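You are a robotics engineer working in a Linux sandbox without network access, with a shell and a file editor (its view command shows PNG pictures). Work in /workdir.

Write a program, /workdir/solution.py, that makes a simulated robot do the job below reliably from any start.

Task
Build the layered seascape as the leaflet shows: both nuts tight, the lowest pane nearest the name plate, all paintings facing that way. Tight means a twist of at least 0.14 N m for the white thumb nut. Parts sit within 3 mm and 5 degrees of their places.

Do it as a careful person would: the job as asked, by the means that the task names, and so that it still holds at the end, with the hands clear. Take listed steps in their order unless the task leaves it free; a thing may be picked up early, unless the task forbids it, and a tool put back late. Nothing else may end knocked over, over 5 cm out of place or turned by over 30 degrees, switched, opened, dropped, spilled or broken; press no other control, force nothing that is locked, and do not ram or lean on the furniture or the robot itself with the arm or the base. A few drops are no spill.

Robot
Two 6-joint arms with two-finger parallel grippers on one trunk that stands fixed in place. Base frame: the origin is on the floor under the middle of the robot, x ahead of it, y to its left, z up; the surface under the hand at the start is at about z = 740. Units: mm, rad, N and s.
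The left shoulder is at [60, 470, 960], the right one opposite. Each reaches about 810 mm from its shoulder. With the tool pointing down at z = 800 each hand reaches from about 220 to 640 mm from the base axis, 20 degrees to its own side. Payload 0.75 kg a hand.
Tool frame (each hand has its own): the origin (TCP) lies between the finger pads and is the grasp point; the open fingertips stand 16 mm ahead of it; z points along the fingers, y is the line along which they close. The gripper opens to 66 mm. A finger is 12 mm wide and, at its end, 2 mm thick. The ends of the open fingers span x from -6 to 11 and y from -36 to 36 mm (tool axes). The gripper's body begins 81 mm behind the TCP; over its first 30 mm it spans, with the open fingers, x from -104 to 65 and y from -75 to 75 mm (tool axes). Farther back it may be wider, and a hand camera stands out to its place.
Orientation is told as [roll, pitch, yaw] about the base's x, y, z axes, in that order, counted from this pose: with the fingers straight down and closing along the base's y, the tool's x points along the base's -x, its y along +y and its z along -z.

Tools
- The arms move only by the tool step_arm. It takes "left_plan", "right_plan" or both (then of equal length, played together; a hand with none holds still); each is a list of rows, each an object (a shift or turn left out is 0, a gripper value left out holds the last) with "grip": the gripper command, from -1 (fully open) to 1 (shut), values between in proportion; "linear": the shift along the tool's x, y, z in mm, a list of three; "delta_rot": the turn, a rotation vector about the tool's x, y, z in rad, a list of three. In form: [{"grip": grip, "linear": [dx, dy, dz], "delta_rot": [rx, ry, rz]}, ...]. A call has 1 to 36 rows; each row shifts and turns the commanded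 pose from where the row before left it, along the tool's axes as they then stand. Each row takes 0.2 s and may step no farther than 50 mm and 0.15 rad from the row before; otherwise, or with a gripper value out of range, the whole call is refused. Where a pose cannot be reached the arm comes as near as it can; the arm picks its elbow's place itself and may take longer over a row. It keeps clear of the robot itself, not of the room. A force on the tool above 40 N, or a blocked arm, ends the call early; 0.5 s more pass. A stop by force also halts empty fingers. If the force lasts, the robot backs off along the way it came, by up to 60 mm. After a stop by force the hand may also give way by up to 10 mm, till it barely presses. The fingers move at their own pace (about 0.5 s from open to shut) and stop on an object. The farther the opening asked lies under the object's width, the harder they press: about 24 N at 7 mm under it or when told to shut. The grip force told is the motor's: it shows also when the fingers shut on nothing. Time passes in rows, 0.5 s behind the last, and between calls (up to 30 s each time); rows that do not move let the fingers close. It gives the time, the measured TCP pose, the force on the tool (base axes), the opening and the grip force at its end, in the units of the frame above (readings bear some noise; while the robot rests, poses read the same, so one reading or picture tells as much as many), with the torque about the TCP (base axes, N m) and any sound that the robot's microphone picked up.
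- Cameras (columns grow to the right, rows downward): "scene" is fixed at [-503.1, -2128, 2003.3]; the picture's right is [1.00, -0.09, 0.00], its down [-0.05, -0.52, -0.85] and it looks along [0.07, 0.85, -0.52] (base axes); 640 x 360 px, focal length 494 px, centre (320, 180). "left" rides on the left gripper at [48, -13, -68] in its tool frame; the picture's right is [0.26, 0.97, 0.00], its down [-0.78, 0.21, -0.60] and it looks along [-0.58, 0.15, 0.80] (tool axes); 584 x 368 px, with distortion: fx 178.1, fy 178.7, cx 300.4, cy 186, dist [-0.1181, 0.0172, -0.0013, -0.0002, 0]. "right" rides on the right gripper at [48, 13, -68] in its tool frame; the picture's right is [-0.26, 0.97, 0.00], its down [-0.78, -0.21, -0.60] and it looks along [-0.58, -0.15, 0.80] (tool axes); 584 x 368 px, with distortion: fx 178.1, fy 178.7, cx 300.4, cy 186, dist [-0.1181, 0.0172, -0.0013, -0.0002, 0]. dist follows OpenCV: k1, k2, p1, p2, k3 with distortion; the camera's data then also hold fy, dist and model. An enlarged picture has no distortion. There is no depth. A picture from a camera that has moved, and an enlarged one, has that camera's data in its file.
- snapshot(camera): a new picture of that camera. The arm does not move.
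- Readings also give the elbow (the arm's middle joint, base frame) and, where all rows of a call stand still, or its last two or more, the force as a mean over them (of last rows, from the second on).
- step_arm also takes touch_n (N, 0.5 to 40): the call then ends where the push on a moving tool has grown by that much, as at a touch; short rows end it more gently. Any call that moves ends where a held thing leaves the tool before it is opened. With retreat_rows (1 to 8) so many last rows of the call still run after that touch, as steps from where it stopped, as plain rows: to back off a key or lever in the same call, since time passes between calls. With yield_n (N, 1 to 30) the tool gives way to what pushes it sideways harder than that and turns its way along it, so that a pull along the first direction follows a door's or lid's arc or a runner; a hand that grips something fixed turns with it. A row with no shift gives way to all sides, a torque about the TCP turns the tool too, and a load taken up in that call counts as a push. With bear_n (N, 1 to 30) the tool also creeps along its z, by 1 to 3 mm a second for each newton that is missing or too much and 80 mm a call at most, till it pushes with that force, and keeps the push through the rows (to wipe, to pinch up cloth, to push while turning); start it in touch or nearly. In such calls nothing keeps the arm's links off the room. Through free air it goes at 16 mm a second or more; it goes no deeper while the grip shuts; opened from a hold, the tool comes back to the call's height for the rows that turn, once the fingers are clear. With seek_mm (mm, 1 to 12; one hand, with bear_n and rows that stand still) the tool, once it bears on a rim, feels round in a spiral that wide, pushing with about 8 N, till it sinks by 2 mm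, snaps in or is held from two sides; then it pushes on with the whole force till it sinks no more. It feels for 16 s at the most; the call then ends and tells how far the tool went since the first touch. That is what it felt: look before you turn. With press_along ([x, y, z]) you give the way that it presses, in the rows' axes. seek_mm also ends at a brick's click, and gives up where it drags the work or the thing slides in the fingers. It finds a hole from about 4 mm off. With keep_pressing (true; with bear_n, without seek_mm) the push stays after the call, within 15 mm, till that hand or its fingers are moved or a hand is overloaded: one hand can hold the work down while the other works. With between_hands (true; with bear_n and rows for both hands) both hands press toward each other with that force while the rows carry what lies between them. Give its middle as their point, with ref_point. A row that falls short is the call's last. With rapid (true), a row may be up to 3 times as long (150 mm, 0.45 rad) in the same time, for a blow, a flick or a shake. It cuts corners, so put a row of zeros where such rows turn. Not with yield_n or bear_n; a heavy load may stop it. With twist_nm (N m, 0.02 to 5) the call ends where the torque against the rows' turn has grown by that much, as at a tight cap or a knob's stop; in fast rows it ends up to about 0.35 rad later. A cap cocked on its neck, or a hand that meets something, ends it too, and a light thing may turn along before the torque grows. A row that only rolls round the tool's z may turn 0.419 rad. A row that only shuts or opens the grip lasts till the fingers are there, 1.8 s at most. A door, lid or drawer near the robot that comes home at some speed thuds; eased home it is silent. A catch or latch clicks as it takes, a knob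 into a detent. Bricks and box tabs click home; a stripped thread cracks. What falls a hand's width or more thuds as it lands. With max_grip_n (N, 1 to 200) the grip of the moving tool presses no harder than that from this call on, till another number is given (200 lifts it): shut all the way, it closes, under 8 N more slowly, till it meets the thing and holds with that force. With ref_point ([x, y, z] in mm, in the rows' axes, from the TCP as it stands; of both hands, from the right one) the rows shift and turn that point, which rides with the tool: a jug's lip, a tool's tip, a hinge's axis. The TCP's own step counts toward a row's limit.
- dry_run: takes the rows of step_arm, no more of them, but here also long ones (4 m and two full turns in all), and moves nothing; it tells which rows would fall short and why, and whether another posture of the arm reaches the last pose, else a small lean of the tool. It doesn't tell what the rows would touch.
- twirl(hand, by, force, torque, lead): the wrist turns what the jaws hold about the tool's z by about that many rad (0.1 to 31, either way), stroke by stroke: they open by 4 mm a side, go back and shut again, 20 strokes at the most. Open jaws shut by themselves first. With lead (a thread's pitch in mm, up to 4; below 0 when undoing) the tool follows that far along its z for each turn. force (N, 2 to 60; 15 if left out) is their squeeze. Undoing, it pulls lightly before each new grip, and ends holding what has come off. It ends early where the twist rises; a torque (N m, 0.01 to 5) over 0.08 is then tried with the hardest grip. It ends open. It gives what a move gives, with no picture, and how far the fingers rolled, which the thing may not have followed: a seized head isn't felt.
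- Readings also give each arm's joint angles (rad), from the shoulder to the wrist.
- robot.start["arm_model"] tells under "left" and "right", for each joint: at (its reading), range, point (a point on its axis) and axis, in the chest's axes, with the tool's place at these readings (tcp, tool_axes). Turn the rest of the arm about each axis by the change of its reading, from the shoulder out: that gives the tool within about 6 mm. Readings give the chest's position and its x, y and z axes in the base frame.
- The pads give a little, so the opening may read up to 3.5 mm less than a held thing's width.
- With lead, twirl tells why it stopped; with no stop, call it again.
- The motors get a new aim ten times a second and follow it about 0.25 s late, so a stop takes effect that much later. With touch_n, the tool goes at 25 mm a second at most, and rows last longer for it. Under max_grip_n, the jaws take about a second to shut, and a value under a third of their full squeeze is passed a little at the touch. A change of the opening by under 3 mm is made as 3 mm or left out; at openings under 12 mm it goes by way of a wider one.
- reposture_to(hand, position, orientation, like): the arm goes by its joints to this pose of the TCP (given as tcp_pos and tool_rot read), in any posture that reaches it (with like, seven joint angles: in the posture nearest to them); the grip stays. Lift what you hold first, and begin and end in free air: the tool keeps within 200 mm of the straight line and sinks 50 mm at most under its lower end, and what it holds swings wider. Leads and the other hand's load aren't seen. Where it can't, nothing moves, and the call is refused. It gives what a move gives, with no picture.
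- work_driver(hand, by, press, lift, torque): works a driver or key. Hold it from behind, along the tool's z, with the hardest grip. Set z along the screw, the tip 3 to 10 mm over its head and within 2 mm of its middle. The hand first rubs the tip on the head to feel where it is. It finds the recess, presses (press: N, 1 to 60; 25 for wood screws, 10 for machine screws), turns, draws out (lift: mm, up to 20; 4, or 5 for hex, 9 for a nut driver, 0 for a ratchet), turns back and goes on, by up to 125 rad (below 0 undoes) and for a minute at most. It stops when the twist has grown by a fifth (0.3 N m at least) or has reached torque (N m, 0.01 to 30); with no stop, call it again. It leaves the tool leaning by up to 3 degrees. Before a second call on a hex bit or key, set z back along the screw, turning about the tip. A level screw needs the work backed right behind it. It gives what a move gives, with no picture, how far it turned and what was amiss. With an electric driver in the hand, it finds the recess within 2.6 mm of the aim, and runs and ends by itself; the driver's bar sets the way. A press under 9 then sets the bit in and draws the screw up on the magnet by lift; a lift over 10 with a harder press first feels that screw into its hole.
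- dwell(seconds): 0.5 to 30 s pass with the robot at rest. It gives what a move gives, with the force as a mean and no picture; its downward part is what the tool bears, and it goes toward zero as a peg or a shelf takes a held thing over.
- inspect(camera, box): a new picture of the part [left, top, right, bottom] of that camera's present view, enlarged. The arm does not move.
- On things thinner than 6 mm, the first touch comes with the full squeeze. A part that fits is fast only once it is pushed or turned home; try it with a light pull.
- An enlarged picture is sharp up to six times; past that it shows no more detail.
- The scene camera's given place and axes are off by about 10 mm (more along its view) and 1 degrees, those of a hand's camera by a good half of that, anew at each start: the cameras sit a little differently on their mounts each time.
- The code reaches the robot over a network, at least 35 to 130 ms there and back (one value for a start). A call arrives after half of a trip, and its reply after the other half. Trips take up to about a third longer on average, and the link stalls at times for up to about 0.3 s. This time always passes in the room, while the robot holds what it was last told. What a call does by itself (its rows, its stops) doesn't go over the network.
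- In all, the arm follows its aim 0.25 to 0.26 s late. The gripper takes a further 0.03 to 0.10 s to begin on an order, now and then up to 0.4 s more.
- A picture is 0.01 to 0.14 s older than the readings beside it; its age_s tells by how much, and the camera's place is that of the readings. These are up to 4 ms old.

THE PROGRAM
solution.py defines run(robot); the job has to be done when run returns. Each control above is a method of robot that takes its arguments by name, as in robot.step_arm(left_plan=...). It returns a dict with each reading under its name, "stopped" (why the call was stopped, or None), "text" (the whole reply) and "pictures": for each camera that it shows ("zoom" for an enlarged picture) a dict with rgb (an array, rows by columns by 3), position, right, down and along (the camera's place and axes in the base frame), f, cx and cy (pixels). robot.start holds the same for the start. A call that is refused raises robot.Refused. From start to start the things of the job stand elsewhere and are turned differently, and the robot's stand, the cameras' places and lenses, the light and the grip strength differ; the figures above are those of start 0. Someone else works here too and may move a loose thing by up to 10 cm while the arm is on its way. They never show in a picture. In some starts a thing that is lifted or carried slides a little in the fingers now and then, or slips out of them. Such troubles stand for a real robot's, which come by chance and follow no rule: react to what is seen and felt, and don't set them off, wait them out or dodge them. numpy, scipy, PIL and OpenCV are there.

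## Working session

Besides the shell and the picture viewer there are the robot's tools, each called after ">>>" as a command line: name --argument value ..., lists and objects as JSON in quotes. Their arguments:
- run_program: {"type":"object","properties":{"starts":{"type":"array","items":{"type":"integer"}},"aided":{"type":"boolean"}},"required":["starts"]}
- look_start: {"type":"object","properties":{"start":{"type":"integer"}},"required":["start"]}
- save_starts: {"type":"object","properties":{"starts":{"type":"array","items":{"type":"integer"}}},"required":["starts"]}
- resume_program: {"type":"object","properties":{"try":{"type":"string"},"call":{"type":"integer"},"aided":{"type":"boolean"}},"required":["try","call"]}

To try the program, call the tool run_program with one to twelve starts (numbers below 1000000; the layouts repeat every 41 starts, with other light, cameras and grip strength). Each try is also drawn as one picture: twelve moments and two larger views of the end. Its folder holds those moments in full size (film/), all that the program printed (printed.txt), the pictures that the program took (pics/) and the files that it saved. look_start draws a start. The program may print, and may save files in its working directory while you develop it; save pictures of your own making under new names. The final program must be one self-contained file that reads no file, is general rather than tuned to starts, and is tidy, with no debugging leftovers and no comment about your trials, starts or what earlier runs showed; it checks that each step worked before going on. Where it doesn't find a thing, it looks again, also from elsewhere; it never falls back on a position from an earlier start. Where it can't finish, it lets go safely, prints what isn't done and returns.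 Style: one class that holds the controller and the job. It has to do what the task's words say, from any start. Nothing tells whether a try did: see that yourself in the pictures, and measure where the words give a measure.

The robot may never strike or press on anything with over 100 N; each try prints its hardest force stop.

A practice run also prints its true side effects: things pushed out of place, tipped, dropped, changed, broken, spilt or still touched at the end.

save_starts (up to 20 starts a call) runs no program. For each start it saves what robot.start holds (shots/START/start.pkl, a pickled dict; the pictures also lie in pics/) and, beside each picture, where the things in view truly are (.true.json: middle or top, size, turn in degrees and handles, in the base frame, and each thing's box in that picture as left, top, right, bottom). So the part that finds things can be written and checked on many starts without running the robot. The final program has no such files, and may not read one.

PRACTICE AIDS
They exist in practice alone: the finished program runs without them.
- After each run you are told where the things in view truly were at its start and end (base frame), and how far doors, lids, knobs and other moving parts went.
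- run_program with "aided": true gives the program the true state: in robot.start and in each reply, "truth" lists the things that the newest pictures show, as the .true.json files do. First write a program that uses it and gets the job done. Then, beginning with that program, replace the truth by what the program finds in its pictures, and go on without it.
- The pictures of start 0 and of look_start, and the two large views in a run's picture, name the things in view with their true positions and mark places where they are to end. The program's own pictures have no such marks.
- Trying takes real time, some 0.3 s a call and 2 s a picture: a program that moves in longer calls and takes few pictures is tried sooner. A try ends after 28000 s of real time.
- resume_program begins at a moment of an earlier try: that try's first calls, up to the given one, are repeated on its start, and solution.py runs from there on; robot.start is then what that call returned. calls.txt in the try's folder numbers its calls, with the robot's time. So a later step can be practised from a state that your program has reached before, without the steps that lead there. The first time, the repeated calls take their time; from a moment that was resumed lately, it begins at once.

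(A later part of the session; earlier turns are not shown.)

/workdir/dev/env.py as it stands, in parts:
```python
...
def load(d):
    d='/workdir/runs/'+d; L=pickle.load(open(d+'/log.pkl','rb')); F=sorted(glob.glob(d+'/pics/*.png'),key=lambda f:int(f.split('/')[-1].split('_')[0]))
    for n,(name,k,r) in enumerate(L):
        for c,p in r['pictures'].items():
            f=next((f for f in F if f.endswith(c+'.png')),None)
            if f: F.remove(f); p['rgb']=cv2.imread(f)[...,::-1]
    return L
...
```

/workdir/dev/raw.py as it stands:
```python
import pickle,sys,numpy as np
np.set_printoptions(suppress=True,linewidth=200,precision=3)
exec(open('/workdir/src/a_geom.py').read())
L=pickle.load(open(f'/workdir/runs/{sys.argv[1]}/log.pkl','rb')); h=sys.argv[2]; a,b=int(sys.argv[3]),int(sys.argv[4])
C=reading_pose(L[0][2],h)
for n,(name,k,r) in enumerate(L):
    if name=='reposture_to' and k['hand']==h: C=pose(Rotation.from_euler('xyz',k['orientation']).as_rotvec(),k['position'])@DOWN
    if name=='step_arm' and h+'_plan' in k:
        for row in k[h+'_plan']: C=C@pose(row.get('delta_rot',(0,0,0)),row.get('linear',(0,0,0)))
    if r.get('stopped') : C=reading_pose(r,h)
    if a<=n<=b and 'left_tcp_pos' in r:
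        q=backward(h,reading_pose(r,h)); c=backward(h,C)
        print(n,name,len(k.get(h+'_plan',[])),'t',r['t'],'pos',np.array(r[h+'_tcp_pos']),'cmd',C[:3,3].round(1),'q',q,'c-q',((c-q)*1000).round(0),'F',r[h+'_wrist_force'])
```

```bash
cd /workdir && for s in 45 49; do echo == $s; awk '/MARK near/{f=1} f' runs/021_start$s/log.txt | grep -v "TRUE\|see base" | sed -E 's/ \[[^]]*\] F/ F/; s/  +/ /g' | cut -c1-150 | awk '/INSERT left|INSERT right/{f=1} f' | head -64; done
```

```text
== 45
154 INSERT left
156 travel left True [431.72 87.65 844.24] miss [-0.09 1.38 -1.49]
157 see nut True 0.76/36/2.3 0.82/36/1.8 0.84/37/0.9 moved (0.2,2.4,0.8|0.8,0.0,-0.0) pose (2.2,0.2,18.3|-126.9,-126.8,0.9)
158 glide left True miss [-0.81 0.17 0.47] F [-14.4, 16.6, -0.3] op 18.7 in base (-0.9,71.8,66.5|-0.2,0.1,-157.8)
159 see nut True 0.82/36/1.3 0.83/36/1.2 0.86/37/0.7 moved (0.1,-0.2,-0.1|-0.0,0.0,-0.0) pose (2.0,0.2,18.4|-126.9,-126.8,0.9)
160 glide left True miss [-0.28 -0.83 -0.25] F [3.8, -3.6, 4.4] op 18.7 in base (-0.3,70.7,58.8|-0.1,-0.2,-157.8)
161 glide left True miss [ 0.1 -0.43 -0.06] F [4.0, -2.9, 4.2] op 18.7 in base (0.1,71.1,54.9|-0.1,-0.2,-157.9)
162 glide left True miss [-0.02 -0.41 2.03] F [9.2, -8.6, 13.6] op 18.7 in base (-0.0,71.2,53.8|0.1,-0.0,-157.9)
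162 ENTERED left
163 roll left 2.75 None at 2.73 twist 0.059 op 18.7 32.8 F [10.7, -10.0, 12.5] tool [-0.73 73.01 70.77]
164 see nut True 0.73/38/2.4 0.76/37/1.2 0.82/38/0.9 moved (0.5,-0.7,0.2|0.6,-0.1,0.0) pose (1.3,0.8,18.2|-126.6,-126.6,1.7)
164 ENTERED -> True
164 INSERT -> True
164 SCREW left
165 roll left -2.75 31.7 at -2.74 twist -0.06 op 31.9 0.1 F [2.0, -1.8, -0.4] tool [-0.88 72.12 73.43]
167 glide left True miss [-0.43 -0.32 -0.3 ] F [10.1, -11.1, 0.8] op 31.9 
168 roll left 2.75 0 at 2.74 twist 0.102 op 19.3 33.0 F [3.9, -3.3, 0.0] tool [-1.01 72.76 67.69]
169 roll left -2.75 31.7 at -2.74 twist -0.02 op 31.1 0.1 F [3.9, -3.0, -1.6] tool [-0.5 71.38 69.08]
171 roll left 2.75 0 at 2.73 twist 0.052 op 18.7 33.1 F [3.0, -2.9, -0.6] tool [ 0.3 71.67 69.02]
172 roll left -2.75 31.7 at -2.75 twist 0.064 op 31.7 0.1 F [2.9, -3.3, -1.2] tool [ 0.61 70.88 69.62]
174 glide left True miss [ 1.66 -1.05 1.56] F [11.6, -11.4, -4.2] op 31.7 
175 glide left True miss [ 1.56 -1.05 1.76] F [11.3, -11.3, -3.5] op 31.7 
176 roll left 2.75 0 at 2.74 twist 0.021 op 19.1 32.9 F [-11.2, 11.3, 0.5] tool [ 0.59 71.44 70.33]
177 roll left -2.75 31.7 at -2.75 twist 0.003 op 32.0 0.1 F [5.8, -6.3, -2.7] tool [ 0.69 71.24 70.03]
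179 glide left True miss [-1.45 2.06 -2.7 ] F [-1.0, 0.2, -2.4] op 32.0 
180 glide left True miss [ 0.23 0.08 -0.82] F [-2.5, 2.7, -1.9] op 32.0 
181 roll left 2.75 0 at 2.73 twist 0.076 op 18.7 33.1 F [-2.6, 3.4, 0.1] tool [-1.01 73.26 67.64]
182 roll left -2.75 31.7 at -2.75 twist -0.048 op 31.7 0.0 F [4.6, -4.3, -1.4] tool [-0.4 72.68 68.12]
184 roll left 2.75 0 at 2.73 twist 0.079 op 19.3 32.6 F [-3.0, 3.8, 0.3] tool [-0.22 72.77 67.71]
185 roll left -2.75 31.7 at -2.74 twist 0.005 op 32.2 0.1 F [-1.4, 2.5, -2.3] tool [-0.31 72.58 68.3 ]
187 STOPPED step_arm stopped in row 16 (left hand): the torque grew by the amount asked; the commanded pose is now the measured one
187 TEXT stopped in row 16 (left hand): the torque grew by the amount asked; the commanded pose is now the measured one
187 roll left 2.75 0 at 2.41 twist -0.187 op 18.5 32.7 F [7.1, -6.4, 0.7] tool [ 0.81 73.36 68.1 ]
188 roll left -2.75 31.7 at -2.76 twist -0.001 op 31.5 0.0 F [3.5, -2.8, -4.7] tool [ 3.31 71.79 72.8 ]
190 glide left True miss [ 3.96 -2.93 12.64] F [-14.6, 16.2, 0.6] op 31.5 
191 glide left True miss [ 2.25 -2.52 9.79] F [-9.3, 11.8, 1.1] op 31.5 
191 TIGHTEN left nut
192 roll left -2.69 0 at -2.73 twist 0.332 op 18.4 33.0 F [-9.6, 9.0, -9.6] tool [ 4.05 70.23 82.7 ]
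193 roll left -2.63 None at -2.67 twist -0.031 op 18.4 33.2 F [9.2, -10.0, -5.2] tool [ 4.95 69.16 82.98]
194 roll left -2.57 None at -2.6 twist 0.079 op 18.0 33.0 F [0.2, -0.4, -7.7] tool [ 4.64 68.58 82.58]
195 roll left -2.51 None at -2.55 twist 0.117 op 17.6 32.6 F [4.2, -5.3, -6.6] tool [ 4.04 68.22 82.77]
196 roll left -2.45 None at -2.49 twist 0.161 op 17.5 32.9 F [4.0, -5.5, -5.9] tool [ 3.73 67.87 82.87]
197 roll left -2.39 None at -2.43 twist 0.149 op 17.3 33.4 F [-1.1, 0.4, -8.1] tool [ 3.72 67.73 83.07]
198 STOPPED step_arm stopped in row 1 (left hand): the held thing left the tool; the commanded pose is now the measured one
198 TEXT stopped in row 1 (left hand): the held thing left the tool; the commanded pose is now the measured one
198 roll left -2.33 None at -2.36 twist 0.041 op 0.0 25.4 F [-7.6, 8.6, -0.8] tool [ 4.12 67.49 83.16]
199 roll left -2.27 None at -2.28 twist 0.016 op 0.0 25.4 F [-6.1, 6.0, -1.8] tool [ 4.11 67.35 83.25]
200 roll left -2.21 None at -2.22 twist 0.061 op 0.0 26.2 F [-0.5, -0.2, -1.0] tool [ 4.21 67.32 83.26]
200 TIGHTEN -> False
201 roll left 2.75 0 at 2.74 twist -0.019 op 0.0 25.7 F [4.9, -4.9, -4.6] tool [ 5.78 65.59 87.44]
202 roll left -2.75 31.7 at -2.74 twist 0.044 op 32.0 0.0 F [8.6, -8.7, -4.3] tool [ 8.19 63.35 92.02]
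204 glide left True miss [ 2.73 -2.74 6.75] F [-2.6, 2.8, 0.9] op 32.0 
205 glide left True miss [ 1.83 -2.25 5.76] F [7.3, -8.3, 2.2] op 32.0 
206 STOPPED step_arm stopped in row 6 (left hand): the held thing left the tool; the commanded pose is now the measured one
206 TEXT stopped in row 6 (left hand): the held thing left the tool; the commanded pose is now the measured one
206 roll left 2.75 0 at -1.45 twist 0.007 op 0.0 25.7 F [-6.1, 7.5, -0.5] tool [-0.37 66.08 77.02]
207 roll left -2.75 31.7 at -2.75 twist 0.003 op 32.0 0.0 F [5.9, -4.8, -4.3] tool [ 0.35 65.43 80.19]
209 glide left True miss [ 2.66 -2.95 12.4 ] F [16.8, -16.3, -3.3] op 32.0 
210 glide left True miss [ 3.46 -2.82 10.97] F [2.0, -0.6, 3.4] op 32.0 
210 TIGHTEN left nut
211 roll left -2.69 0 at -2.7 twist 0.042 op 17.8 32.7 F [3.9, -4.7, -1.8] tool [ 2.44 69. 79.75]
212 roll left -2.63 None at -2.64 twist -0.006 op 17.3 33.2 F [-4.0, 2.7, -1.8] tool [ 2.54 68.72 79.95]
213 roll left -2.57 None at -2.58 twist 0.046 op 16.9 32.8 F [7.9, -9.9, -1.3] tool [ 2.65 68.25 80.23]
213 TIGHTEN -> False
== 49
179 INSERT left
180 travel left True [398.48 81.65 844.5 ] miss [-1.45 0.58 0.13]
181 see nut True 0.64/32/0.9 0.72/31/1.3 0.84/32/1.1 moved (-1.0,0.6,0.6|-0.0,0.3,0.1) pose (-0.6,0.6,18.9|0.1,179.9,0.0)
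182 glide left True miss [ 0.01 -1.79 0.66] F [-12.8, 14.8, 0.4] op 19.2 in base (0.0,69.7,66.7|-0.3,0.3,105.9)
183 see nut True 0.83/32/0.1 0.83/32/0.1 0.83/32/0.1 moved (0.0,0.0,-0.0|0.0,-0.0,0.0) pose (-0.6,0.6,18.9|0.1,179.9,-0.0)
184 glide left True miss [-1.56 0.61 -1.42] F [1.3, -3.8, 5.0] op 19.2 in base (-1.6,72.2,57.6|0.2,0.2,105.8)
185 glide left True miss [-0.86 -0.09 -0.33] F [-10.1, 12.1, 3.3] op 19.2 in base (-0.9,71.5,54.7|0.1,0.2,105.8)
186 glide left True miss [-0.37 0.12 1.96] F [-15.1, 16.4, 5.0] op 19.2 in base (-0.4,71.7,53.8|0.2,0.1,105.8)
186 ENTERED left
187 roll left 2.75 None at 2.74 twist 0.017 op 19.2 28.8 F [-2.7, 3.0, 5.2] tool [ 2.72 71.23 71.78]
188 see nut True 0.89/32/1.0 0.90/32/0.7 0.90/30/0.5 moved (0.3,0.1,-0.1|0.0,0.1,0.0) pose (-0.9,0.7,19.1|-0.1,-180.0,0.1)
188 ENTERED -> True
188 INSERT -> True
188 SCREW left
189 roll left -2.75 31.7 at -2.74 twist -0.031 op 31.3 0.0 F [0.4, -0.2, -2.0] tool [ 1.38 72.25 71.3 ]
191 glide left True miss [ 0.92 -0.01 -0.16] F [-4.1, 5.5, 3.9] op 31.3 
192 roll left 2.75 0 at 2.73 twist 0.077 op 18.9 29.1 F [-0.5, 1.8, -0.7] tool [ 1.72 72.23 68.11]
193 roll left -2.75 31.7 at -2.74 twist 0.029 op 31.9 0.0 F [7.9, -7.6, -0.6] tool [ 1.52 72.43 68.01]
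195 roll left 2.75 0 at 2.74 twist 0.012 op 19.2 29.0 F [-2.4, 4.5, -0.3] tool [ 0.46 73.09 67.19]
196 roll left -2.75 31.7 at -2.74 twist -0.02 op 31.2 0.1 F [-2.0, 2.6, -3.1] tool [-0.96 74.56 66.31]
198 glide left True miss [-0.29 1.2 -0.16] F [-5.8, 7.3, -4.0] op 31.2 
199 roll left 2.75 0 at 2.74 twist 0.01 op 19.0 28.8 F [1.1, -0.1, 0.2] tool [-0.81 75.4 67.9 ]
200 roll left -2.75 31.7 at -2.74 twist -0.032 op 31.9 0.0 F [1.6, -1.8, -0.7] tool [-1.12 75.79 68.3 ]
202 roll left 2.75 0 at 2.73 twist 0.059 op 19.2 29.3 F [6.4, -6.1, -0.8] tool [-2.1 76.26 67.88]
203 roll left -2.75 31.7 at -2.74 twist -0.007 op 31.2 0.0 F [-3.8, 3.7, -2.4] tool [-2.7 76.44 68.09]
205 roll left 2.75 0 at 2.73 twist 0.071 op 18.9 29.2 F [0.6, -0.2, -0.1] tool [-1.4 74.06 67.53]
206 roll left -2.75 31.7 at -2.74 twist 0.061 op 31.9 0.1 F [1.9, -1.1, -1.6] tool [-1.5 74.37 67.52]
208 STOPPED step_arm stopped in row 16 (left hand): the torque grew by the amount asked; the commanded pose is now the measured one
208 TEXT stopped in row 16 (left hand): the torque grew by the amount asked; the commanded pose is now the measured one
208 roll left 2.75 0 at 2.63 twist -0.219 op 18.9 28.8 F [1.6, -1.4, -0.8] tool [-0.81 73.93 66.31]
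209 roll left -2.75 31.7 at -2.76 twist -0.017 op 31.9 0.0 F [1.3, -2.3, -5.8] tool [-1. 73.04 69.18]
210 TIGHTEN left nut
211 roll left -2.69 0 at -2.72 twist 0.144 op 19.0 29.5 F [-4.9, 5.7, -3.0] tool [ 0.18 71.15 70.15]
212 roll left -2.63 None at -2.66 twist 0.184 op 19.0 29.0 F [-0.9, 1.4, -3.8] tool [ 0.17 71.26 69.74]
213 roll left -2.57 None at -2.61 twist 0.24 op 19.0 29.0 F [2.9, -2.9, -2.0] tool [-0.03 71.56 69.93]
214 roll left -2.51 None at -2.55 twist 0.333 op 19.1 29.3 F [-5.0, 7.0, -3.9] tool [ 0.19 71.96 70.33]
214 TIGHTEN -> True
214 SCREW -> None
214 RELEASE left nut base
215 grip left 36.7 -> 37.1 0.0
216 glide left True miss [ 1.82 -2.04 13.07] F [-0.4, 0.6, -6.9] op 37.1 
216 RELEASE -> None
217 SEATED nut
217 see nut True 0.84/26/0.6 0.84/26/0.3 0.85/26/0.2 moved (0.2,0.1,0.1|-0.0,0.0,0.0) pose (-0.1,71.7,48.0|-0.0,-0.0,105.8)
217 SEATED -> True
217 MOUNT -> None
217 MOUNT nut
217 STAGE nut
217 PLAN nut ('right', 1, 1.8, 36.7, '(0.0,0.0,20.0|0.0,0.0,0.0)')
217 STAGE -> ..
217 PICK nut
217 TAKE_HOLD nut
218 travel right True [ 433.96 -256.73 804.97] miss [-3.78 -1.85 0.18]
219 see nut True 0.75/32/0.6 0.75/32/0.5 0.75/32/0.3 moved (-0.9,-0.2,-0.4|-0.0,0.1,0.2) pose (433.6,-256.7,749.9|0.0,0.0,0.2)
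220 glide right True miss [-2.71 -1.85 -2.29] F [2.3, 2.3, 4.7] op 38.0 
221 glide right True miss [ 0.28 -0.05 -0.84] F [-10.6, -5.9, 3.9] op 38.0 
222 glide right True miss [-1.25 -1.62 -1.09] F [1.4, 0.4, 4.4] op 38.0 
223 grip right 0 -> 19.2 29.2
223 TAKE_HOLD -> True
224 glide right True miss [2.81 1.57 3.35] F [-1.4, -0.4, -8.1] op 19.2 in base (38.7,-272.2,39.1|-0.3,0.2,-0.1)
224 PICK -> True
224 INSERT right
226 travel left True [ 300. 330. 1000.] miss [ 0.93 0.01 -2.86]
228 travel right True [398.14 -55.59 842.46] miss [-0.5 1.44 -1.86]
```

```bash
cd /workdir && python3 dev/raw.py 021_start45 left 184 212 | sed -E 's/ q \[[^]]*\]//; s/ +/ /g' ; echo; python3 dev/raw.py 021_start49 left 205 228 | sed -E 's/ q \[[^]]*\]//; s/ +/ /g'; echo; python3 dev/raw.py 021_start42 left 198 208 | sed -E 's/ q \[[^]]*\]//; s/ +/ /g'
```

```text
184 step_arm 16 t 329.6 pos [430.6 83.6 816.5] cmd [435.8 79.5 833.8] c-q [ -3. -25. -14. 4. 5. -24.] F [-3.0, 3.8, 0.3]
185 step_arm 16 t 333.4 pos [430.5 83.4 817.1] cmd [435.7 79.6 833.4] c-q [ -3. -24. -12. 3. 2. 6.] F [-1.4, 2.5, -2.3]
187 step_arm 16 t 338.6 pos [431.5 84.2 816.9] cmd [431.5 84.2 816.9] c-q [0. 0. 0. 0. 0. 0.] F [7.1, -6.4, 0.7]
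188 step_arm 15 t 342.4 pos [434. 82.6 821.6] cmd [436.6 80.3 833.8] c-q [ 0. -25. 5. -2. -8. -12.] F [3.5, -2.8, -4.7]
190 step_arm 3 t 344.2 pos [435. 74.8 830.1] cmd [434.5 74. 824.6] c-q [ 1. 15. -10. 2. 3. -26.] F [-14.6, 16.2, 0.6]
191 step_arm 3 t 345.5 pos [433.3 75.3 827.2] cmd [432. 76.7 819.4] c-q [ 1. 11. 6. -2. -8. -24.] F [-9.3, 11.8, 1.1]
192 step_arm 3 t 346.9 pos [435.5 75.5 831.6] cmd [438.2 71.6 844.5] c-q [ 1. -24. 1. 0. -10. -38.] F [-9.6, 9.0, -9.6]
193 step_arm 1 t 347.7 pos [436.4 74.5 831.9] cmd [438.2 71.6 844.5] c-q [ 1. -24. 2. 1. -5. -36.] F [9.2, -10.0, -5.2]
194 step_arm 1 t 348.5 pos [436.1 74. 831.5] cmd [438.2 71.6 844.5] c-q [ -0. -25. 2. 1. -4. -33.] F [0.2, -0.4, -7.7]
195 step_arm 1 t 349.4 pos [435.5 73.7 831.7] cmd [438.2 71.6 844.5] c-q [ -1. -23. -1. 1. -2. -38.] F [4.2, -5.3, -6.6]
196 step_arm 1 t 350.2 pos [435.2 73.4 831.8] cmd [438.2 71.6 844.5] c-q [ -2. -23. -0. 1. -3. -40.] F [4.0, -5.5, -5.9]
197 step_arm 1 t 351.0 pos [435.2 73.3 832. ] cmd [438.2 71.6 844.5] c-q [ -2. -23. -0. 1. -2. -42.] F [-1.1, 0.4, -8.1]
198 step_arm 1 t 352.4 pos [435.6 73.1 832.1] cmd [435.6 73.1 832.1] c-q [0. 0. 0. 0. 0. 0.] F [-7.6, 8.6, -0.8]
199 step_arm 1 t 353.2 pos [435.6 73. 832.2] cmd [435.6 73.1 832.1] c-q [-0. 0. 0. 1. -0. -8.] F [-6.1, 6.0, -1.8]
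200 step_arm 1 t 354.0 pos [435.7 73. 832.2] cmd [435.6 73.1 832.1] c-q [-0. -1. 3. 1. -3. -9.] F [-0.5, -0.2, -1.0]
201 step_arm 15 t 357.9 pos [437.3 71.4 836.4] cmd [440.5 69.4 849.7] c-q [ -1. -24. -0. -1. -4. -13.] F [4.9, -4.9, -4.6]
202 step_arm 16 t 361.9 pos [439.7 69.1 841. ] cmd [442. 67.9 854. ] c-q [ -1. -24. 0. -1. 0. 13.] F [8.6, -8.7, -4.3]
204 step_arm 7 t 364.6 pos [436.8 82.6 823.8] cmd [436.6 85.8 819. ] c-q [-3. 4. 9. -1. -5. 0.] F [-2.6, 2.8, 0.9]
205 step_arm 2 t 365.6 pos [435.9 83.1 822.8] cmd [435.2 84.4 819. ] c-q [-0. 5. 4. -1. -3. -2.] F [7.3, -8.3, 2.2]
206 step_arm 16 t 368.0 pos [433.9 78.8 825.6] cmd [433.9 78.8 825.6] c-q [0. 0. 0. 0. 0. 0.] F [-6.1, 7.5, -0.5]
207 step_arm 6 t 370.0 pos [434.6 78.1 828.8] cmd [438.9 75. 842.8] c-q [ -2. -20. -11. 0. 3. 2.] F [5.9, -4.8, -4.3]
209 step_arm 6 t 372.5 pos [431.9 98.7 829.2] cmd [435.7 98.1 842. ] c-q [ -2. -26. 4. -7. -6. -6.] F [16.8, -16.3, -3.3]
210 step_arm 3 t 373.7 pos [432.7 98.8 827.8] cmd [430.3 100.8 818.4] c-q [ 2. 17. 2. -3. 1. -4.] F [2.0, -0.6, 3.4]
211 step_arm 3 t 375.1 pos [432. 98.1 828.1] cmd [437.7 95.2 844. ] c-q [ -4. -24. -12. -1. 2. -8.] F [3.9, -4.7, -1.8]
212 step_arm 1 t 376.3 pos [432.1 97.8 828.3] cmd [437.7 95.2 844. ] c-q [ -3. -23. -12. -4. 4. -7.] F [-4.0, 2.7, -1.8]

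205 step_arm 16 t 389.5 pos [395.2 80.9 816.3] cmd [399.3 76.4 832.2] c-q [ -2. -26. -9. 4. 2. -18.] F [0.6, -0.2, -0.1]
206 step_arm 16 t 393.4 pos [395.1 81.2 816.3] cmd [398.4 76.8 831.5] c-q [ -0. -25. -9. 3. 4. 7.] F [1.9, -1.1, -1.6]
208 step_arm 16 t 399.1 pos [395.3 81.3 815.2] cmd [395.3 81.3 815.2] c-q [0. 0. 0. 0. 0. 0.] F [1.6, -1.4, -0.8]
209 step_arm 16 t 403.2 pos [395.1 80.4 818.1] cmd [398.5 77.1 830.4] c-q [ -1. -20. -7. -0. 1. -6.] F [1.3, -2.3, -5.8]
211 step_arm 3 t 405.4 pos [394.8 79.9 819. ] cmd [398.3 76.3 833.3] c-q [ 0. -27. -2. -2. -4. -28.] F [-4.9, 5.7, -3.0]
212 step_arm 1 t 406.3 pos [394.9 79.9 818.6] cmd [398.3 76.3 833.3] c-q [ 0. -27. -2. -2. -3. -34.] F [-0.9, 1.4, -3.8]
213 step_arm 1 t 407.3 pos [394.8 80.1 818.8] cmd [398.3 76.3 833.3] c-q [ 1. -26. -4. -4. -2. -36.] F [2.9, -2.9, -2.0]
214 step_arm 1 t 408.2 pos [395.1 80.4 819.2] cmd [398.3 76.3 833.3] c-q [ 2. -26. -2. -3. -5. -35.] F [-5.0, 7.0, -3.9]
215 step_arm 1 t 409.1 pos [395.7 80. 819.8] cmd [398.3 76.3 833.3] c-q [ 1. -24. -4. -1. -0. -18.] F [-0.3, 0.3, -6.4]
216 step_arm 4 t 410.6 pos [397.6 77.9 868.1] cmd [400.4 74.1 884.4] c-q [ -0. -29. -5. 2. -4. -16.] F [-0.4, 0.6, -6.9]
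218 step_arm 0 t 413.8 pos [398.2 76.8 870.1] cmd [400.4 74.1 884.4] c-q [ -1. -28. 1. 2. -7. -17.] F [1.9, -1.3, -7.5]
220 step_arm 0 t 415.5 pos [398.1 76.8 870.9] cmd [400.4 74.1 884.4] c-q [ -1. -25. -2. 2. -5. -16.] F [2.4, -2.7, -6.2]
221 step_arm 0 t 416.8 pos [398.2 76.5 871.5] cmd [400.4 74.1 884.4] c-q [ -1. -25. 1. 2. -7. -17.] F [3.5, -2.7, -6.3]
222 step_arm 0 t 418.1 pos [398.4 76.4 872.1] cmd [400.4 74.1 884.4] c-q [ -0. -24. 1. 1. -7. -16.] F [3.1, -3.8, -6.1]
223 step_arm 0 t 419.2 pos [398.5 76.3 872.5] cmd [400.4 74.1 884.4] c-q [ -1. -24. 2. 2. -7. -17.] F [3.7, -3.9, -5.3]
224 step_arm 0 t 420.8 pos [398.4 76.1 873.1] cmd [400.4 74.1 884.4] c-q [ -1. -22. 1. 1. -6. -17.] F [3.4, -4.3, -4.0]
225 reposture_to 0 t 421.7 pos [398.3 75.4 873.3] cmd [400.3 73.5 885.8] c-q [ 0. -22. -3. -3. -0. -2.] F [6.9, -8.4, 2.2]
226 step_arm 14 t 425.2 pos [304.3 325.4 997.5] cmd [ 301. 327.5 1005. ] c-q [ -0. -34. 7. -0. 3. 2.] F [11.2, -8.1, 0.9]
227 step_arm 0 t 433.3 pos [302.8 326.6 996.7] cmd [ 301. 327.5 1005. ] c-q [ 1. -31. 1. -1. 2. 2.] F [8.1, -5.3, 0.1]
228 step_arm 0 t 434.6 pos [302.7 326.7 996.7] cmd [ 301. 327.5 1005. ] c-q [ 1. -30. 1. -1. 2. 2.] F [7.4, -4.3, -0.4]

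199 step_arm 3 t 405.6 pos [453.7 84. 820. ] cmd [456.2 83.8 833. ] c-q [ -3. -29. 10. 0. -5. 6.] F [6.8, -6.2, 0.8]
200 step_arm 3 t 406.9 pos [452.5 83.9 817. ] cmd [451.7 83.9 819.8] c-q [ 1. -9. 7. -1. -1. 4.] F [0.7, 0.0, 3.0]
201 step_arm 16 t 409.1 pos [450. 82.5 817.2] cmd [450. 82.5 817.2] c-q [0. 0. 0. 0. 0. 0.] F [0.2, -3.6, -1.2]
202 step_arm 6 t 411.2 pos [450.6 81.8 821.1] cmd [453.5 79.3 834.6] c-q [ -1. -25. 0. 0. -3. 13.] F [-5.0, 5.5, -5.3]
204 step_arm 3 t 413.0 pos [456.6 84.6 821.8] cmd [457.7 85.8 821.9] c-q [-2. -0. 0. -1. 0. 2.] F [5.0, -5.6, 2.0]
205 step_arm 2 t 414.0 pos [456.3 84.2 821.7] cmd [454.5 84.4 821.8] c-q [ 1. 0. -1. 2. 8. -3.] F [3.1, -1.3, -1.0]
206 step_arm 3 t 415.4 pos [456.8 83.8 822.7] cmd [459.7 81.1 839.3] c-q [ -1. -29. -2. 2. 2. -2.] F [7.9, -8.6, -5.5]
207 step_arm 1 t 416.3 pos [457. 83.6 823.1] cmd [459.7 81.1 839.3] c-q [ -1. -29. -0. 3. 1. -8.] F [13.9, -14.4, -5.4]
208 step_arm 1 t 417.1 pos [457.4 83.5 823.7] cmd [459.7 81.1 839.3] c-q [ -0. -28. -1. 1. 2. -1.] F [15.2, -14.5, -5.3]
```

```bash
cd /workdir && sed -n '/^187 STOP/,/^192/p' runs/021_start45/log.txt | cut -c1-200; python3 - <<'E'
import pickle,numpy as np
L=pickle.load(open('/workdir/runs/021_start45/log.pkl','rb'))
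for n in (188,190,191):
    print(n,[ {k:np.round(v,3).tolist() for k,v in r.items()} for r in L[n][1]['left_plan']][:5]); print(L[n][2]['left_joint angles'])
print(L[187][2]['text'])
E
grep -l STOPPED runs/*/log.txt | wc -l; grep -h STOPPED runs/*/log.txt | cut -d' ' -f3- | sed -E 's/row [0-9]+/row N/; s/(left|right) hand/H/' | cut -c1-100 | sort | uniq -c
```

```text
187 STOPPED step_arm stopped in row 16 (left hand): the torque grew by the amount asked; the commanded pose is now the measured one
187   TEXT stopped in row 16 (left hand): the torque grew by the amount asked; the commanded pose is now the measured one
187   roll left 2.75 0 at 2.41 twist -0.187 op 18.5 32.7 F [7.1, -6.4, 0.7] tool [ 0.81 73.36 68.1 ]
188   roll left -2.75 31.7 at -2.76 twist -0.001 op 31.5 0.0 F [3.5, -2.8, -4.7] tool [ 3.31 71.79 72.8 ]
189     TRUE seascape base [432.0, 10.0, 778.0] yaw -90.0 z [750.0, 806.0] tilt=0
189     TRUE light bar [432.0, 10.0, 771.0] yaw -90.0 z [763.0, 779.0] tilt=0
189     TRUE notched rail [433.0, 75.0, 785.0] yaw 90.0 z [772.0, 798.0] tilt=0
189     TRUE notched rail [432.0, -55.0, 785.0] yaw -90.0 z [772.0, 798.0] tilt=0
189     TRUE white thumb nut [432.0, 82.0, 807.0] yaw -107.0 z [798.0, 816.0] tilt=0
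189   see base True 0.31/433/3.1 0.62/445/3.5 0.62/445/1.2 moved (0.5,-5.6,0.1|0.0,-0.0,-0.2) pose (431.2,11.7,749.9|0.4,-0.0,0.1)
190   glide left True miss [ 3.96 -2.93 12.64] [-1.04 -0.97  1.23] F [-14.6, 16.2, 0.6] op 31.5 
191   glide left True miss [ 2.25 -2.52  9.79] [-0.87 -0.48  1.22] F [-9.3, 11.8, 1.1] op 31.5 
191 TIGHTEN left nut
192   roll left -2.69 0 at -2.73 twist 0.332 op 18.4 33.0 F [-9.6, 9.0, -9.6] tool [ 4.05 70.23 82.7 ]
188 [{'delta_rot': [-0.024, 0.025, -0.0], 'linear': [6.03, 3.266, -16.732]}, {'grip': 0.039}, {'delta_rot': [0.0, 0.0, -0.397]}, {'delta_rot': [0.0, 0.0, -0.397]}, {'delta_rot': [0.0, 0.0, -0.397]}]
[0.812, 0.785, 0.0, 1.157, -0.026, 1.175, 2.761]
190 [{'delta_rot': [-0.008, -0.01, -0.008], 'linear': [1.481, -0.139, 5.036]}, {'delta_rot': [-0.007, -0.005, 0.019], 'linear': [3.364, 4.712, 4.162]}, {}]
[0.82, 0.784, 0.0, 1.127, -0.023, 1.189, 2.77]
191 [{'delta_rot': [0.006, 0.015, -0.022], 'linear': [0.907, -1.512, -7.617]}, {'delta_rot': [-0.01, -0.023, 0.022], 'linear': [-4.742, 3.084, 12.557]}, {}]
[0.82, 0.787, 0.0, 1.133, -0.019, 1.189, 2.766]
t: 338.6
left_tcp_pos: [431.5, 84.2, 816.9]
left_tool_rot: [-0.01, 0.032, 3.047]
left_wrist_force: [7.1, -6.4, 0.7]
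left_moment: [0.15, 0.32, -0.18]
left_opening: 18.5
left_grasp_force: 32.7
left_joint angles: [0.815, 0.787, 0.0, 1.169, -0.031, 1.168, -2.41]
left_elbow: [235.1, 284.9, 1128.9]
right_tcp_pos: [291.2, -332.7, 1001.1]
right_tool_rot: [0.031, 0.04, -0.078]
right_wrist_force: [0.6, 0.2, -0.6]
right_moment: [0.03, 0.03, 0.03]
right_opening: 49.9
right_grasp_force: 0.0
right_joint angles: [0.501, -0.264, 0.0, 2.051, 0.049, 1.372, 0.569]
right_elbow: [41.9, -479.9, 1264.9]
left joints allow a turn about the tool's z of: [0.524, -5.411]
chest position: [-0.0, 0.1, 960.1]
chest axes: [[1.0, 0.0, 0.0], [0.0, 1.0, 0.0], [0.0, 0.0, 1.0]]
stopped in row 16 (left hand): the torque grew by the amount asked; the commanded pose is now the measured one
16
      1 step_arm stopped in row N (H): the force on the tool passed its limit at 40 N (the readings are from
     20 step_arm stopped in row N (H): the held thing left the tool; the commanded pose is now the measured 
      7 step_arm stopped in row N (H): the torque grew by the amount asked; the commanded pose is now the me
     34 twirl the arm has no room for the strokes
      3 twirl the force on the tool changed by as much as was asked; the commanded pose is now the measured 
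      1 twirl the grip shut on nothing
```

```bash
cd /workdir && cat > dev/lg.sh <<'E'
#!/bin/sh
# lg.sh RUN FROM TO [pattern to drop]
awk -v a=$2 -v b=$3 '$1>=a && $1<=b' /workdir/runs/$1/log.txt | grep -v "${4:-TRUE}" | grep -v "  TEXT stopped" | sed -E 's/(miss \[[^]]*\]) \[[^]]*\]/\1/; s/ +/ /g; s/; the commanded.*//' | cut -c1-170
E
chmod +x dev/lg.sh; for s in 44 55; do echo == $s; n=$(grep -a "SEATED nut" runs/021_start$s/log.txt | head -1 | cut -d' ' -f1); dev/lg.sh 021_start$s $((n-12)) $((n+4)); done
```

```text
== 44
2 travel left True [ 300. 330. 1000.] miss [ 2.5 0.2 -1.4]
4 travel right True [ 300. -330. 1000.] miss [ 2.9 -0.5 -0.2]
== 55
2 travel left True [ 300. 330. 1000.] miss [-1.3 -0.5 0.1]
4 travel right True [ 300. -330. 1000.] miss [ 0.7 -0.7 -1. ]
```

```bash
cd /workdir && dev/lg.sh 021_start54 26 47 | grep -v "travel" | tail -42
```

```text
34 see board True 0.89/211/2.6 moved (-2.1,-1.6,-0.3|-0.3,0.2,-0.1) pose (591.6,12.1,750.1|-0.0,0.1,-0.1)
34 see board True 0.88/121/1.8 moved (2.9,1.8,2.3|0.3,-0.4,-0.0) pose (591.9,12.3,750.1|0.0,0.0,-0.1)
34 see board True 0.87/185/1.7 moved (1.2,-1.4,0.2|-0.2,-0.1,0.1) pose (592.3,12.9,750.1|0.0,0.0,-0.0)
34 see board True 0.85/190/1.3 moved (0.7,-0.3,0.2|-0.0,-0.1,-0.0) pose (592.4,13.2,750.1|0.0,0.0,0.0)
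34 see board True 0.87/183/0.8 moved (-0.7,0.2,-0.1|0.0,0.1,-0.1) pose (592.5,13.2,750.1|0.0,0.0,0.0)
34 see board True 0.83/190/1.6 moved (1.1,-0.9,1.1|-0.1,-0.0,-0.1) pose (592.6,13.3,750.1|-0.0,0.0,0.0)
34 see board True 0.83/137/0.7 moved (-0.5,-0.6,-1.1|-0.1,0.1,0.0) pose (592.5,13.0,750.1|-0.0,0.0,0.0)
34 SEARCH light bar
34 EXAMINE light bar
36 MATCH light bar
36 see light bar True 0.95/168/1.4 moved (0.5,-1.7,2.0|-0.1,0.0,0.1) pose (373.8,13.0,750.1|0.0,-0.0,90.1)
36 MATCH -> True
36 EXAMINE -> True
36 SEARCH -> None
36 SEARCH rail
36 EXAMINE rail
39 MATCH rail
39 see rail True 0.82/314/1.2 moved (4.6,-0.1,1.4|0.0,0.2,0.0) pose (532.3,-124.6,750.0|0.1,-0.0,-180.0)
39 MATCH -> True
39 EXAMINE -> True
39 SEARCH -> None
39 SEARCH rail
39 EXAMINE rail
41 MATCH rail
41 see rail True 0.76/327/0.6 moved (-3.0,-0.9,0.5|0.1,-0.1,0.0) pose (534.4,151.2,750.0|0.0,-0.0,0.0)
41 MATCH -> True
41 EXAMINE -> True
41 SEARCH -> None
41 SEARCH nut
41 EXAMINE nut
43 MATCH nut
43 MATCH -> False
43 EXAMINE -> False
43 EXAMINE nut
45 MATCH nut
45 MATCH -> False
45 EXAMINE -> False
45 EXAMINE nut
47 MATCH nut
47 MATCH -> False
47 EXAMINE -> False
47 Traceback (most recent call last):
```

```bash
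cd /workdir && for s in 44 55; do echo == $s; n=$(grep -a "LOCATE" runs/021_start$s/log.txt | head -1 | cut -d' ' -f1); dev/lg.sh 021_start$s $((n-8)) $((n+30)) | head -48; done; ls runs/021_start54/pics | tail -12; cat mont.py
```

```text
== 44
177 roll right 2.75 0 at 2.73 twist 0.004 op 18.9 28.8 F [-5.7, -7.8, 0.5] tool [ -0.72 -69.68 69.65]
178 roll right -2.75 31.7 at -2.74 twist 0.036 op 31.8 0.1 F [-6.5, -8.0, -1.7] tool [ -0.81 -69.47 70.67]
179 see base True 0.73/492/2.5 0.73/498/1.3 0.74/498/0.5 moved (0.0,2.4,0.2|0.2,-0.1,0.3) pose (404.0,29.4,749.8|-0.4,0.2,4.5)
180 glide right True miss [0.78 0.74 0.37] F [-15.7, -19.9, -0.5] op 31.8 
181 STOPPED step_arm stopped in row 14 (right hand): the held thing left the tool
181 roll right 2.75 0 at 1.64 twist -0.031 op 0.0 22.1 F [-7.9, -10.0, -1.9] tool [ -5.51 -63.5 69.59]
182 roll right -2.75 31.7 at -2.74 twist -0.003 op 31.8 0.0 F [8.5, 9.8, -5.0] tool [ -2.02 -62.78 74.45]
183 see base False 0.12/559/2.4 0.12/590/2.3 0.19/555/3.5 moved (0.0,0.0,0.0|0.0,-0.0,-0.0) pose (404.0,29.4,749.8|-0.4,0.2,4.5)
184 grip right 36.7 -> 37.0 0.1
185 glide right True miss [ 2.52 2.8 14.29] F [1.0, 0.5, -7.8] op 37.0 
185 LOCATE base
185 SEARCH base
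185 Traceback (most recent call last):
== 55
199 glide left True miss [ 1.72 -2.93 5.69] F [2.8, -2.4, 2.7] op 32.0 
199 TIGHTEN left nut
200 roll left -2.69 0 at -2.7 twist 0.049 op 19.0 33.0 F [6.4, -6.7, -1.5] tool [ 0.88 68.95 74.47]
201 roll left -2.63 None at -2.64 twist 0.034 op 19.0 33.0 F [-6.3, 5.3, -3.1] tool [ 0.82 68.92 74.69]
202 roll left -2.57 None at -2.58 twist 0.056 op 19.0 33.5 F [9.3, -8.6, -0.6] tool [ 1.55 68.48 75.71]
202 TIGHTEN -> False
203 STOPPED step_arm stopped in row 16 (left hand): the held thing left the tool
203 roll left 2.75 0 at 2.4 twist -0.058 op 0.0 25.6 F [-0.8, 1.1, -0.9] tool [ 6.95 70.96 79.11]
204 roll left -2.75 31.7 at -2.75 twist -0.022 op 32.0 0.1 F [4.4, -3.5, -4.8] tool [ 9.43 70.56 82.98]
205 see base False 0.10/467/2.1 0.14/460/3.6 0.18/474/3.3 moved (0.0,-0.0,0.0|-0.0,0.0,-0.0) pose (443.5,14.0,750.0|0.1,-0.0,0.0)
206 grip left 36.7 -> 37.1 0.1
207 glide left True miss [ 2.45 -2.04 13.5 ] F [-2.1, 1.9, -7.7] op 37.1 
207 LOCATE base
207 SEARCH base
207 Traceback (most recent call last):
044_zoom.json
044_zoom.png
048_zoom.json
048_zoom.png
051_zoom.json
051_zoom.png
053_zoom.json
053_zoom.png
056_zoom.json
056_zoom.png
058_zoom.json
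058_zoom.png
import sys
from PIL import Image, ImageDraw
def mont(files,out,cols=2,rot=False,scale=1.0):
    ims=[Image.open(f).convert('RGB') for f in files]
    if rot: ims=[i.rotate(180) for i in ims]
    if scale!=1: ims=[i.resize((int(i.width*scale),int(i.height*scale)),Image.LANCZOS) for i in ims]
    w=max(i.width for i in ims);h=max(i.height for i in ims)
    rows=(len(ims)+cols-1)//cols
    M=Image.new('RGB',(w*cols,h*rows))
    d=ImageDraw.Draw(M)
    for k,i in enumerate(ims):
        M.paste(i,((k%cols)*w,(k//cols)*h)); d.text(((k%cols)*w+3,(k//cols)*h+3),files[k].split('/')[-1],fill=(255,0,0))
    M.save(out)
if __name__=='__main__':
    a=sys.argv
    mont(a[5:],a[1],int(a[2]),a[3]=='1',float(a[4]))
```

```bash
cd /workdir && dev/lg.sh 021_start44 140 181 "TRUE [slbhw][auoie][nrglatv][dfhlte]\|TRUE notch\|see base" | tail -52; dev/lg.sh 021_start44 183 183 xx; python3 mont.py /tmp/m.png 3 0 0.8 runs/021_start54/pics/05[368]_zoom.png
```

```text
147 TRUE white thumb nut [392.0, -54.0, 836.0] yaw 66.0 z [827.0, 845.0] tilt=1
147 see nut True 0.40/37/0.5 0.40/37/0.6 0.78/39/2.4 moved (1.0,1.4,1.9|-0.1,-0.5,-0.1) pose (-0.2,-1.3,18.2|179.9,0.2,-1.0)
148 glide right True miss [ 0.55 0.54 -0.25] F [-15.7, -18.3, 0.0] op 18.9 in base (0.5,-71.0,65.8|0.1,0.0,22.5)
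149 TRUE white thumb nut [394.0, -52.0, 824.0] yaw 66.0 z [815.0, 833.0] tilt=1
149 see nut True 0.81/39/1.2 0.82/39/1.1 0.83/39/0.7 moved (-0.1,0.2,-0.1|0.0,-0.0,-0.0) pose (-0.4,-1.4,18.5|180.0,0.2,-1.1)
150 glide right True miss [1.32 0.63 0.26] F [3.5, 4.0, 4.2] op 18.9 in base (1.4,-71.0,59.3|0.0,-0.3,22.7)
151 glide right True miss [0.64 0.32 0.66] F [4.7, 3.9, 5.8] op 18.9 in base (0.7,-71.3,55.7|0.1,-0.1,22.7)
152 glide right True miss [ 0.66 -0.08 2.45] F [7.1, 6.8, 12.4] op 18.9 in base (0.7,-71.7,54.3|0.0,-0.1,22.7)
152 ENTERED right
153 roll right 2.75 None at 2.73 twist 0.013 op 18.9 27.2 F [1.5, 2.8, 4.0] tool [ 0.35 -69.67 71.18]
154 TRUE seascape base [394.0, 20.0, 778.0] yaw -89.0 z [750.0, 806.0] tilt=0
154 TRUE sunset pane [592.0, 327.0, 811.0] yaw -90.0 z [750.0, 872.0] tilt=3
154 TRUE white thumb nut [395.0, -51.0, 812.0] yaw 117.0 z [803.0, 821.0] tilt=0
154 see nut True 0.82/38/1.1 0.83/38/1.0 0.83/38/0.5 moved (-0.1,-0.1,-0.0|0.0,0.0,0.0) pose (-0.5,-1.3,18.7|-180.0,-0.2,1.1)
154 ENTERED -> True
154 INSERT -> True
154 SCREW right
155 roll right -2.75 31.7 at -2.74 twist -0.008 op 31.8 0.1 F [-5.3, -7.1, -3.4] tool [ 0.71 -70.43 71.7 ]
157 glide right True miss [0.7 0.25 0.5 ] F [16.7, 21.8, -3.1] op 31.8 
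158 roll right 2.75 0 at 2.73 twist 0.014 op 18.5 28.2 F [-4.2, -5.7, -0.1] tool [ -0.12 -71.88 68.73]
159 roll right -2.75 31.7 at -2.74 twist 0.043 op 31.4 0.0 F [-3.2, -3.5, -1.9] tool [ 0.12 -69.78 71.64]
160 TRUE seascape base [395.0, 19.0, 778.0] yaw -89.0 z [750.0, 806.0] tilt=0
160 TRUE white thumb nut [396.0, -53.0, 811.0] yaw -128.0 z [802.0, 820.0] tilt=0
161 glide right True miss [-0.34 1.38 -0.52] F [9.8, 12.6, 0.4] op 31.4 
162 roll right 2.75 0 at 2.73 twist 0.024 op 18.9 28.2 F [-5.1, -6.9, -0.9] tool [ -0.27 -70.93 68.06]
163 roll right -2.75 31.7 at -2.74 twist -0.038 op 31.8 0.1 F [4.3, 5.5, -1.5] tool [ 0.76 -70.66 68.27]
164 TRUE seascape base [395.0, 20.0, 778.0] yaw -89.0 z [750.0, 806.0] tilt=0
164 TRUE sunset pane [592.0, 327.0, 811.0] yaw -90.0 z [750.0, 872.0] tilt=4
164 TRUE white thumb nut [396.0, -51.0, 810.0] yaw -79.0 z [802.0, 819.0] tilt=0
165 roll right 2.75 0 at 2.74 twist 0.056 op 18.9 28.2 F [-4.5, -5.2, 0.1] tool [ 0.29 -70.89 68.46]
166 roll right -2.75 31.7 at -2.74 twist 0.017 op 31.8 0.0 F [-6.2, -7.2, -3.2] tool [ 0.37 -71.18 69.05]
167 TRUE seascape base [396.0, 20.0, 778.0] yaw -89.0 z [750.0, 806.0] tilt=0
167 TRUE white thumb nut [397.0, -52.0, 810.0] yaw -31.0 z [801.0, 818.0] tilt=0
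168 roll right 2.75 0 at 2.73 twist 0.07 op 18.9 28.7 F [4.8, 6.0, -0.1] tool [ -0.39 -70.9 69.05]
169 roll right -2.75 31.7 at -2.74 twist -0.015 op 31.8 0.1 F [3.2, 3.8, -0.9] tool [ 0.43 -70.01 71.86]
170 TRUE white thumb nut [397.0, -51.0, 809.0] yaw 19.0 z [800.0, 818.0] tilt=0
171 glide right True miss [1.15 1.02 3.27] F [7.5, 11.4, 1.4] op 31.8 
172 glide right True miss [1.05 0.81 3.07] F [6.2, 8.2, 1.5] op 31.8 
173 roll right 2.75 0 at 2.73 twist 0.068 op 17.4 27.7 F [-10.1, -13.3, 0.1] tool [ 0.07 -71.3 71.53]
174 roll right -2.75 31.7 at -2.74 twist 0.032 op 31.4 0.2 F [3.0, 3.7, -0.7] tool [ 2. -71.14 73.15]
175 TRUE seascape base [403.0, 21.0, 778.0] yaw -86.0 z [750.0, 806.0] tilt=0
175 TRUE sunset pane [593.0, 327.0, 811.0] yaw -90.0 z [750.0, 872.0] tilt=4
175 TRUE white thumb nut [408.0, -50.0, 808.0] yaw -146.0 z [799.0, 817.0] tilt=0
176 glide right True miss [-0.52 1.14 0.86] F [-15.4, -19.6, 0.4] op 31.4 
177 roll right 2.75 0 at 2.73 twist 0.004 op 18.9 28.8 F [-5.7, -7.8, 0.5] tool [ -0.72 -69.68 69.65]
178 roll right -2.75 31.7 at -2.74 twist 0.036 op 31.8 0.1 F [-6.5, -8.0, -1.7] tool [ -0.81 -69.47 70.67]
179 TRUE seascape base [403.0, 23.0, 778.0] yaw -86.0 z [750.0, 806.0] tilt=0
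179 TRUE sunset pane [593.0, 327.0, 811.0] yaw -90.0 z [750.0, 872.0] tilt=5
179 TRUE white thumb nut [408.0, -48.0, 807.0] yaw -96.0 z [798.0, 816.0] tilt=0
180 glide right True miss [0.78 0.74 0.37] F [-15.7, -19.9, -0.5] op 31.8 
181 STOPPED step_arm stopped in row 14 (right hand): the held thing left the tool
181 roll right 2.75 0 at 1.64 twist -0.031 op 0.0 22.1 F [-7.9, -10.0, -1.9] tool [ -5.51 -63.5 69.59]
183 TRUE seascape base [418.0, 47.0, 778.0] yaw -77.0 z [750.0, 806.0] tilt=0
183 TRUE light bar [418.0, 46.0, 771.0] yaw 103.0 z [763.0, 779.0] tilt=0
183 TRUE notched rail [402.0, 110.0, 785.0] yaw 103.0 z [772.0, 798.0] tilt=0
183 TRUE notched rail [432.0, -17.0, 785.0] yaw -77.0 z [772.0, 798.0] tilt=0
183 TRUE white thumb nut [434.0, -23.0, 807.0] yaw 71.0 z [798.0, 816.0] tilt=0
183 see base False 0.12/559/2.4 0.12/590/2.3 0.19/555/3.5 moved (0.0,0.0,0.0|0.0,-0.0,-0.0) pose (404.0,29.4,749.8|-0.4,0.2,4.5)
```

View /tmp/m.png

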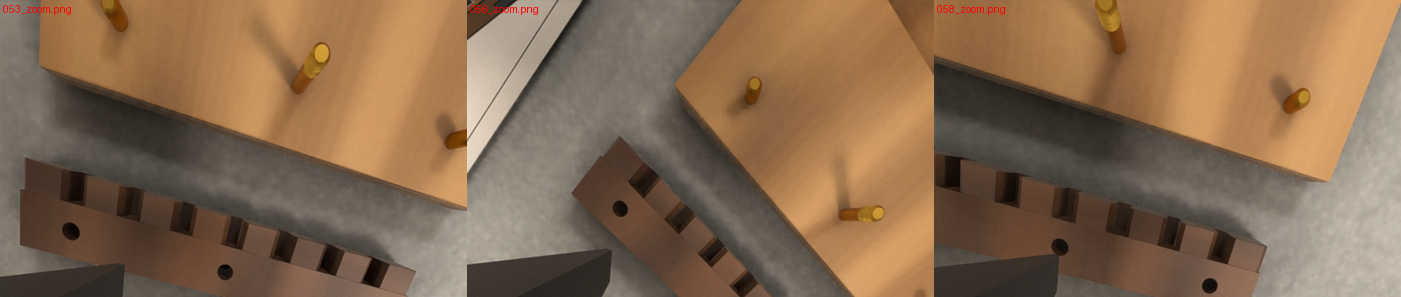

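```bash
cd /workdir && for s in 59 78; do echo == $s; n=$(grep -a "MARK rails" runs/021_start$s/log.txt | head -1 | cut -d' ' -f1); dev/lg.sh 021_start$s $n 300 "TRUE .* pane\|TRUE notch\|TRUE white\|TRUE seascape [lb][eo]" | head -60; done
```

```text
== 59
137 SEATED rail
137 see base True 0.73/252/1.3 0.74/243/2.4 0.75/246/1.5 moved (-0.3,-0.1,-0.2|-0.1,0.1,0.0) pose (511.2,-46.1,749.9|-0.1,-0.1,-87.3)
137 see rail True 0.75/242/0.6 0.75/242/0.5 0.75/242/0.1 moved (0.1,0.3,0.0|0.0,-0.0,0.0) pose (-0.0,-65.8,22.0|-0.0,-0.0,-180.0)
137 SEATED -> True
137 MOUNT -> None
137 MARK rails t 229.2
137 HOME
137 HOME -> (405.1,-4.3,750.1|-0.0,0.1,-1.6)
137 STAGE nut
137 PLAN nut ('right', 3, 0.0, 36.7, '(0.0,0.0,20.0|0.0,0.0,180.0)')
137 STAGE -> ..
137 STAGE nut
137 PLAN nut ('left', 0, 0.0, 36.7, '(0.0,0.0,20.0|0.0,0.0,0.0)')
137 STAGE -> ..
137 DRAG
137 PLAN base ('left', 0, 3.3, 38.0, '(-28.1,0.0,36.0|-61.6,0.0,169.1)')
137 TAKE_HOLD base
138 travel right True [ 300. -330. 1000.] miss [-0.91 1.27 -0.34]
139 travel left True [509.85 -17.99 820.84] miss [3.28 0.09 1.27]
140 see base True 0.71/433/1.8 0.72/433/1.6 0.71/435/1.2 moved (1.2,0.6,2.0|-0.0,-0.1,0.1) pose (511.6,-46.6,750.0|-0.1,-0.0,-87.3)
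141 glide left True miss [ 1.21 -0.07 2.97] F [2.6, -0.7, 5.9] op 37.8 
142 glide left True miss [ 1.39 -0.62 2.6 ] F [-16.3, 12.6, 5.3] op 37.8 
143 glide left True miss [0.31 0.07 0.67] F [-8.0, 6.2, 5.9] op 37.8 
144 grip left 0 -> 20.9 32.9
144 TAKE_HOLD -> True
146 STOPPED step_arm stopped in row 8 (left hand): the held thing left the tool
146 glide left False miss [10.01 20.41 10.64] F [1.1, 0.0, 0.1] op 0.0 
147 grip left 38.0 -> 37.7 0.1
148 glide left True miss [ 2.44 -1.4 11.27] F [-1.8, -0.3, -9.0] op 37.9 
149 TRUE seascape base [405.0, -3.0, 778.0] yaw -160.0 z [750.0, 806.0] tilt=0
149 TRUE light bar [406.0, -3.0, 771.0] yaw -160.0 z [763.0, 779.0] tilt=0
149 MATCH base
149 MATCH -> False
149 LOCATE base
149 SEARCH base
149 Traceback (most recent call last):
== 78
131 SEATED rail
131 see base True 0.78/277/1.0 0.78/277/0.6 0.78/277/0.4 moved (-0.3,-0.1,0.1|-0.0,0.0,0.1) pose (476.6,38.7,749.8|0.1,-0.1,79.4)
131 see rail True 0.73/260/1.2 0.74/260/0.5 0.74/251/0.2 moved (0.2,0.3,0.2|-0.0,-0.1,-0.0) pose (0.2,65.8,22.1|-0.0,-0.1,-0.0)
131 SEATED -> True
131 MOUNT -> None
131 MARK rails t 214.3
131 HOME
131 HOME -> (456.2,6.0,749.9|0.1,-0.0,0.1)
131 STAGE nut
131 PLAN nut ('left', 4, 0.1, 36.7, '(0.0,0.0,20.0|0.0,0.0,0.0)')
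131 STAGE -> ..
131 STAGE nut
131 PLAN nut ('right', 4, 0.5, 36.7, '(0.0,0.0,20.0|0.0,0.0,180.0)')
131 STAGE -> ..
131 DRAG
131 PLAN base ('right', 0, 0.9, 38.0, '(-7.3,0.0,37.0|-49.6,0.0,173.0)')
131 TAKE_HOLD base
132 travel left True [ 300. 330. 1000.] miss [ 1.13 -3.05 -2.71]
133 travel right True [475.27 31.39 821.81] miss [-0.63 -1.21 0.17]
134 see base True 0.71/469/1.7 0.72/467/1.3 0.72/468/0.8 moved (0.4,0.5,0.5|0.1,0.0,-0.1) pose (476.7,38.7,749.8|0.1,-0.1,79.3)
135 glide right True miss [-0.61 -0.44 0. ] F [-3.7, -5.3, 3.9] op 37.8 
136 glide right True miss [-1.03 -0.32 -0.51] F [-3.2, -3.4, 3.3] op 37.8 
137 glide right True miss [-1.34 -0.41 -0.73] F [-12.3, -11.6, 5.8] op 37.8 
138 grip right 0 -> 20.8 33.4
138 TAKE_HOLD -> True
140 STOPPED step_arm stopped in row 28 (right hand): the held thing left the tool
140 glide right False miss [ 8.33 1.6 27.59] F [-5.4, -6.9, 0.0] op 0.0 
141 grip right 38.0 -> 38.1 0.0
142 glide right True miss [ 2.41 3.79 16.77] F [1.7, 2.8, -5.5] op 38.1 
143 TRUE seascape base [451.0, 3.0, 778.0] yaw -18.0 z [750.0, 806.0] tilt=0
143 TRUE light bar [464.0, 17.0, 780.0] yaw -174.0 z [772.0, 788.0] tilt=0
143 MATCH base
143 MATCH -> False
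143 LOCATE base
143 SEARCH base
143 Traceback (most recent call last):
```

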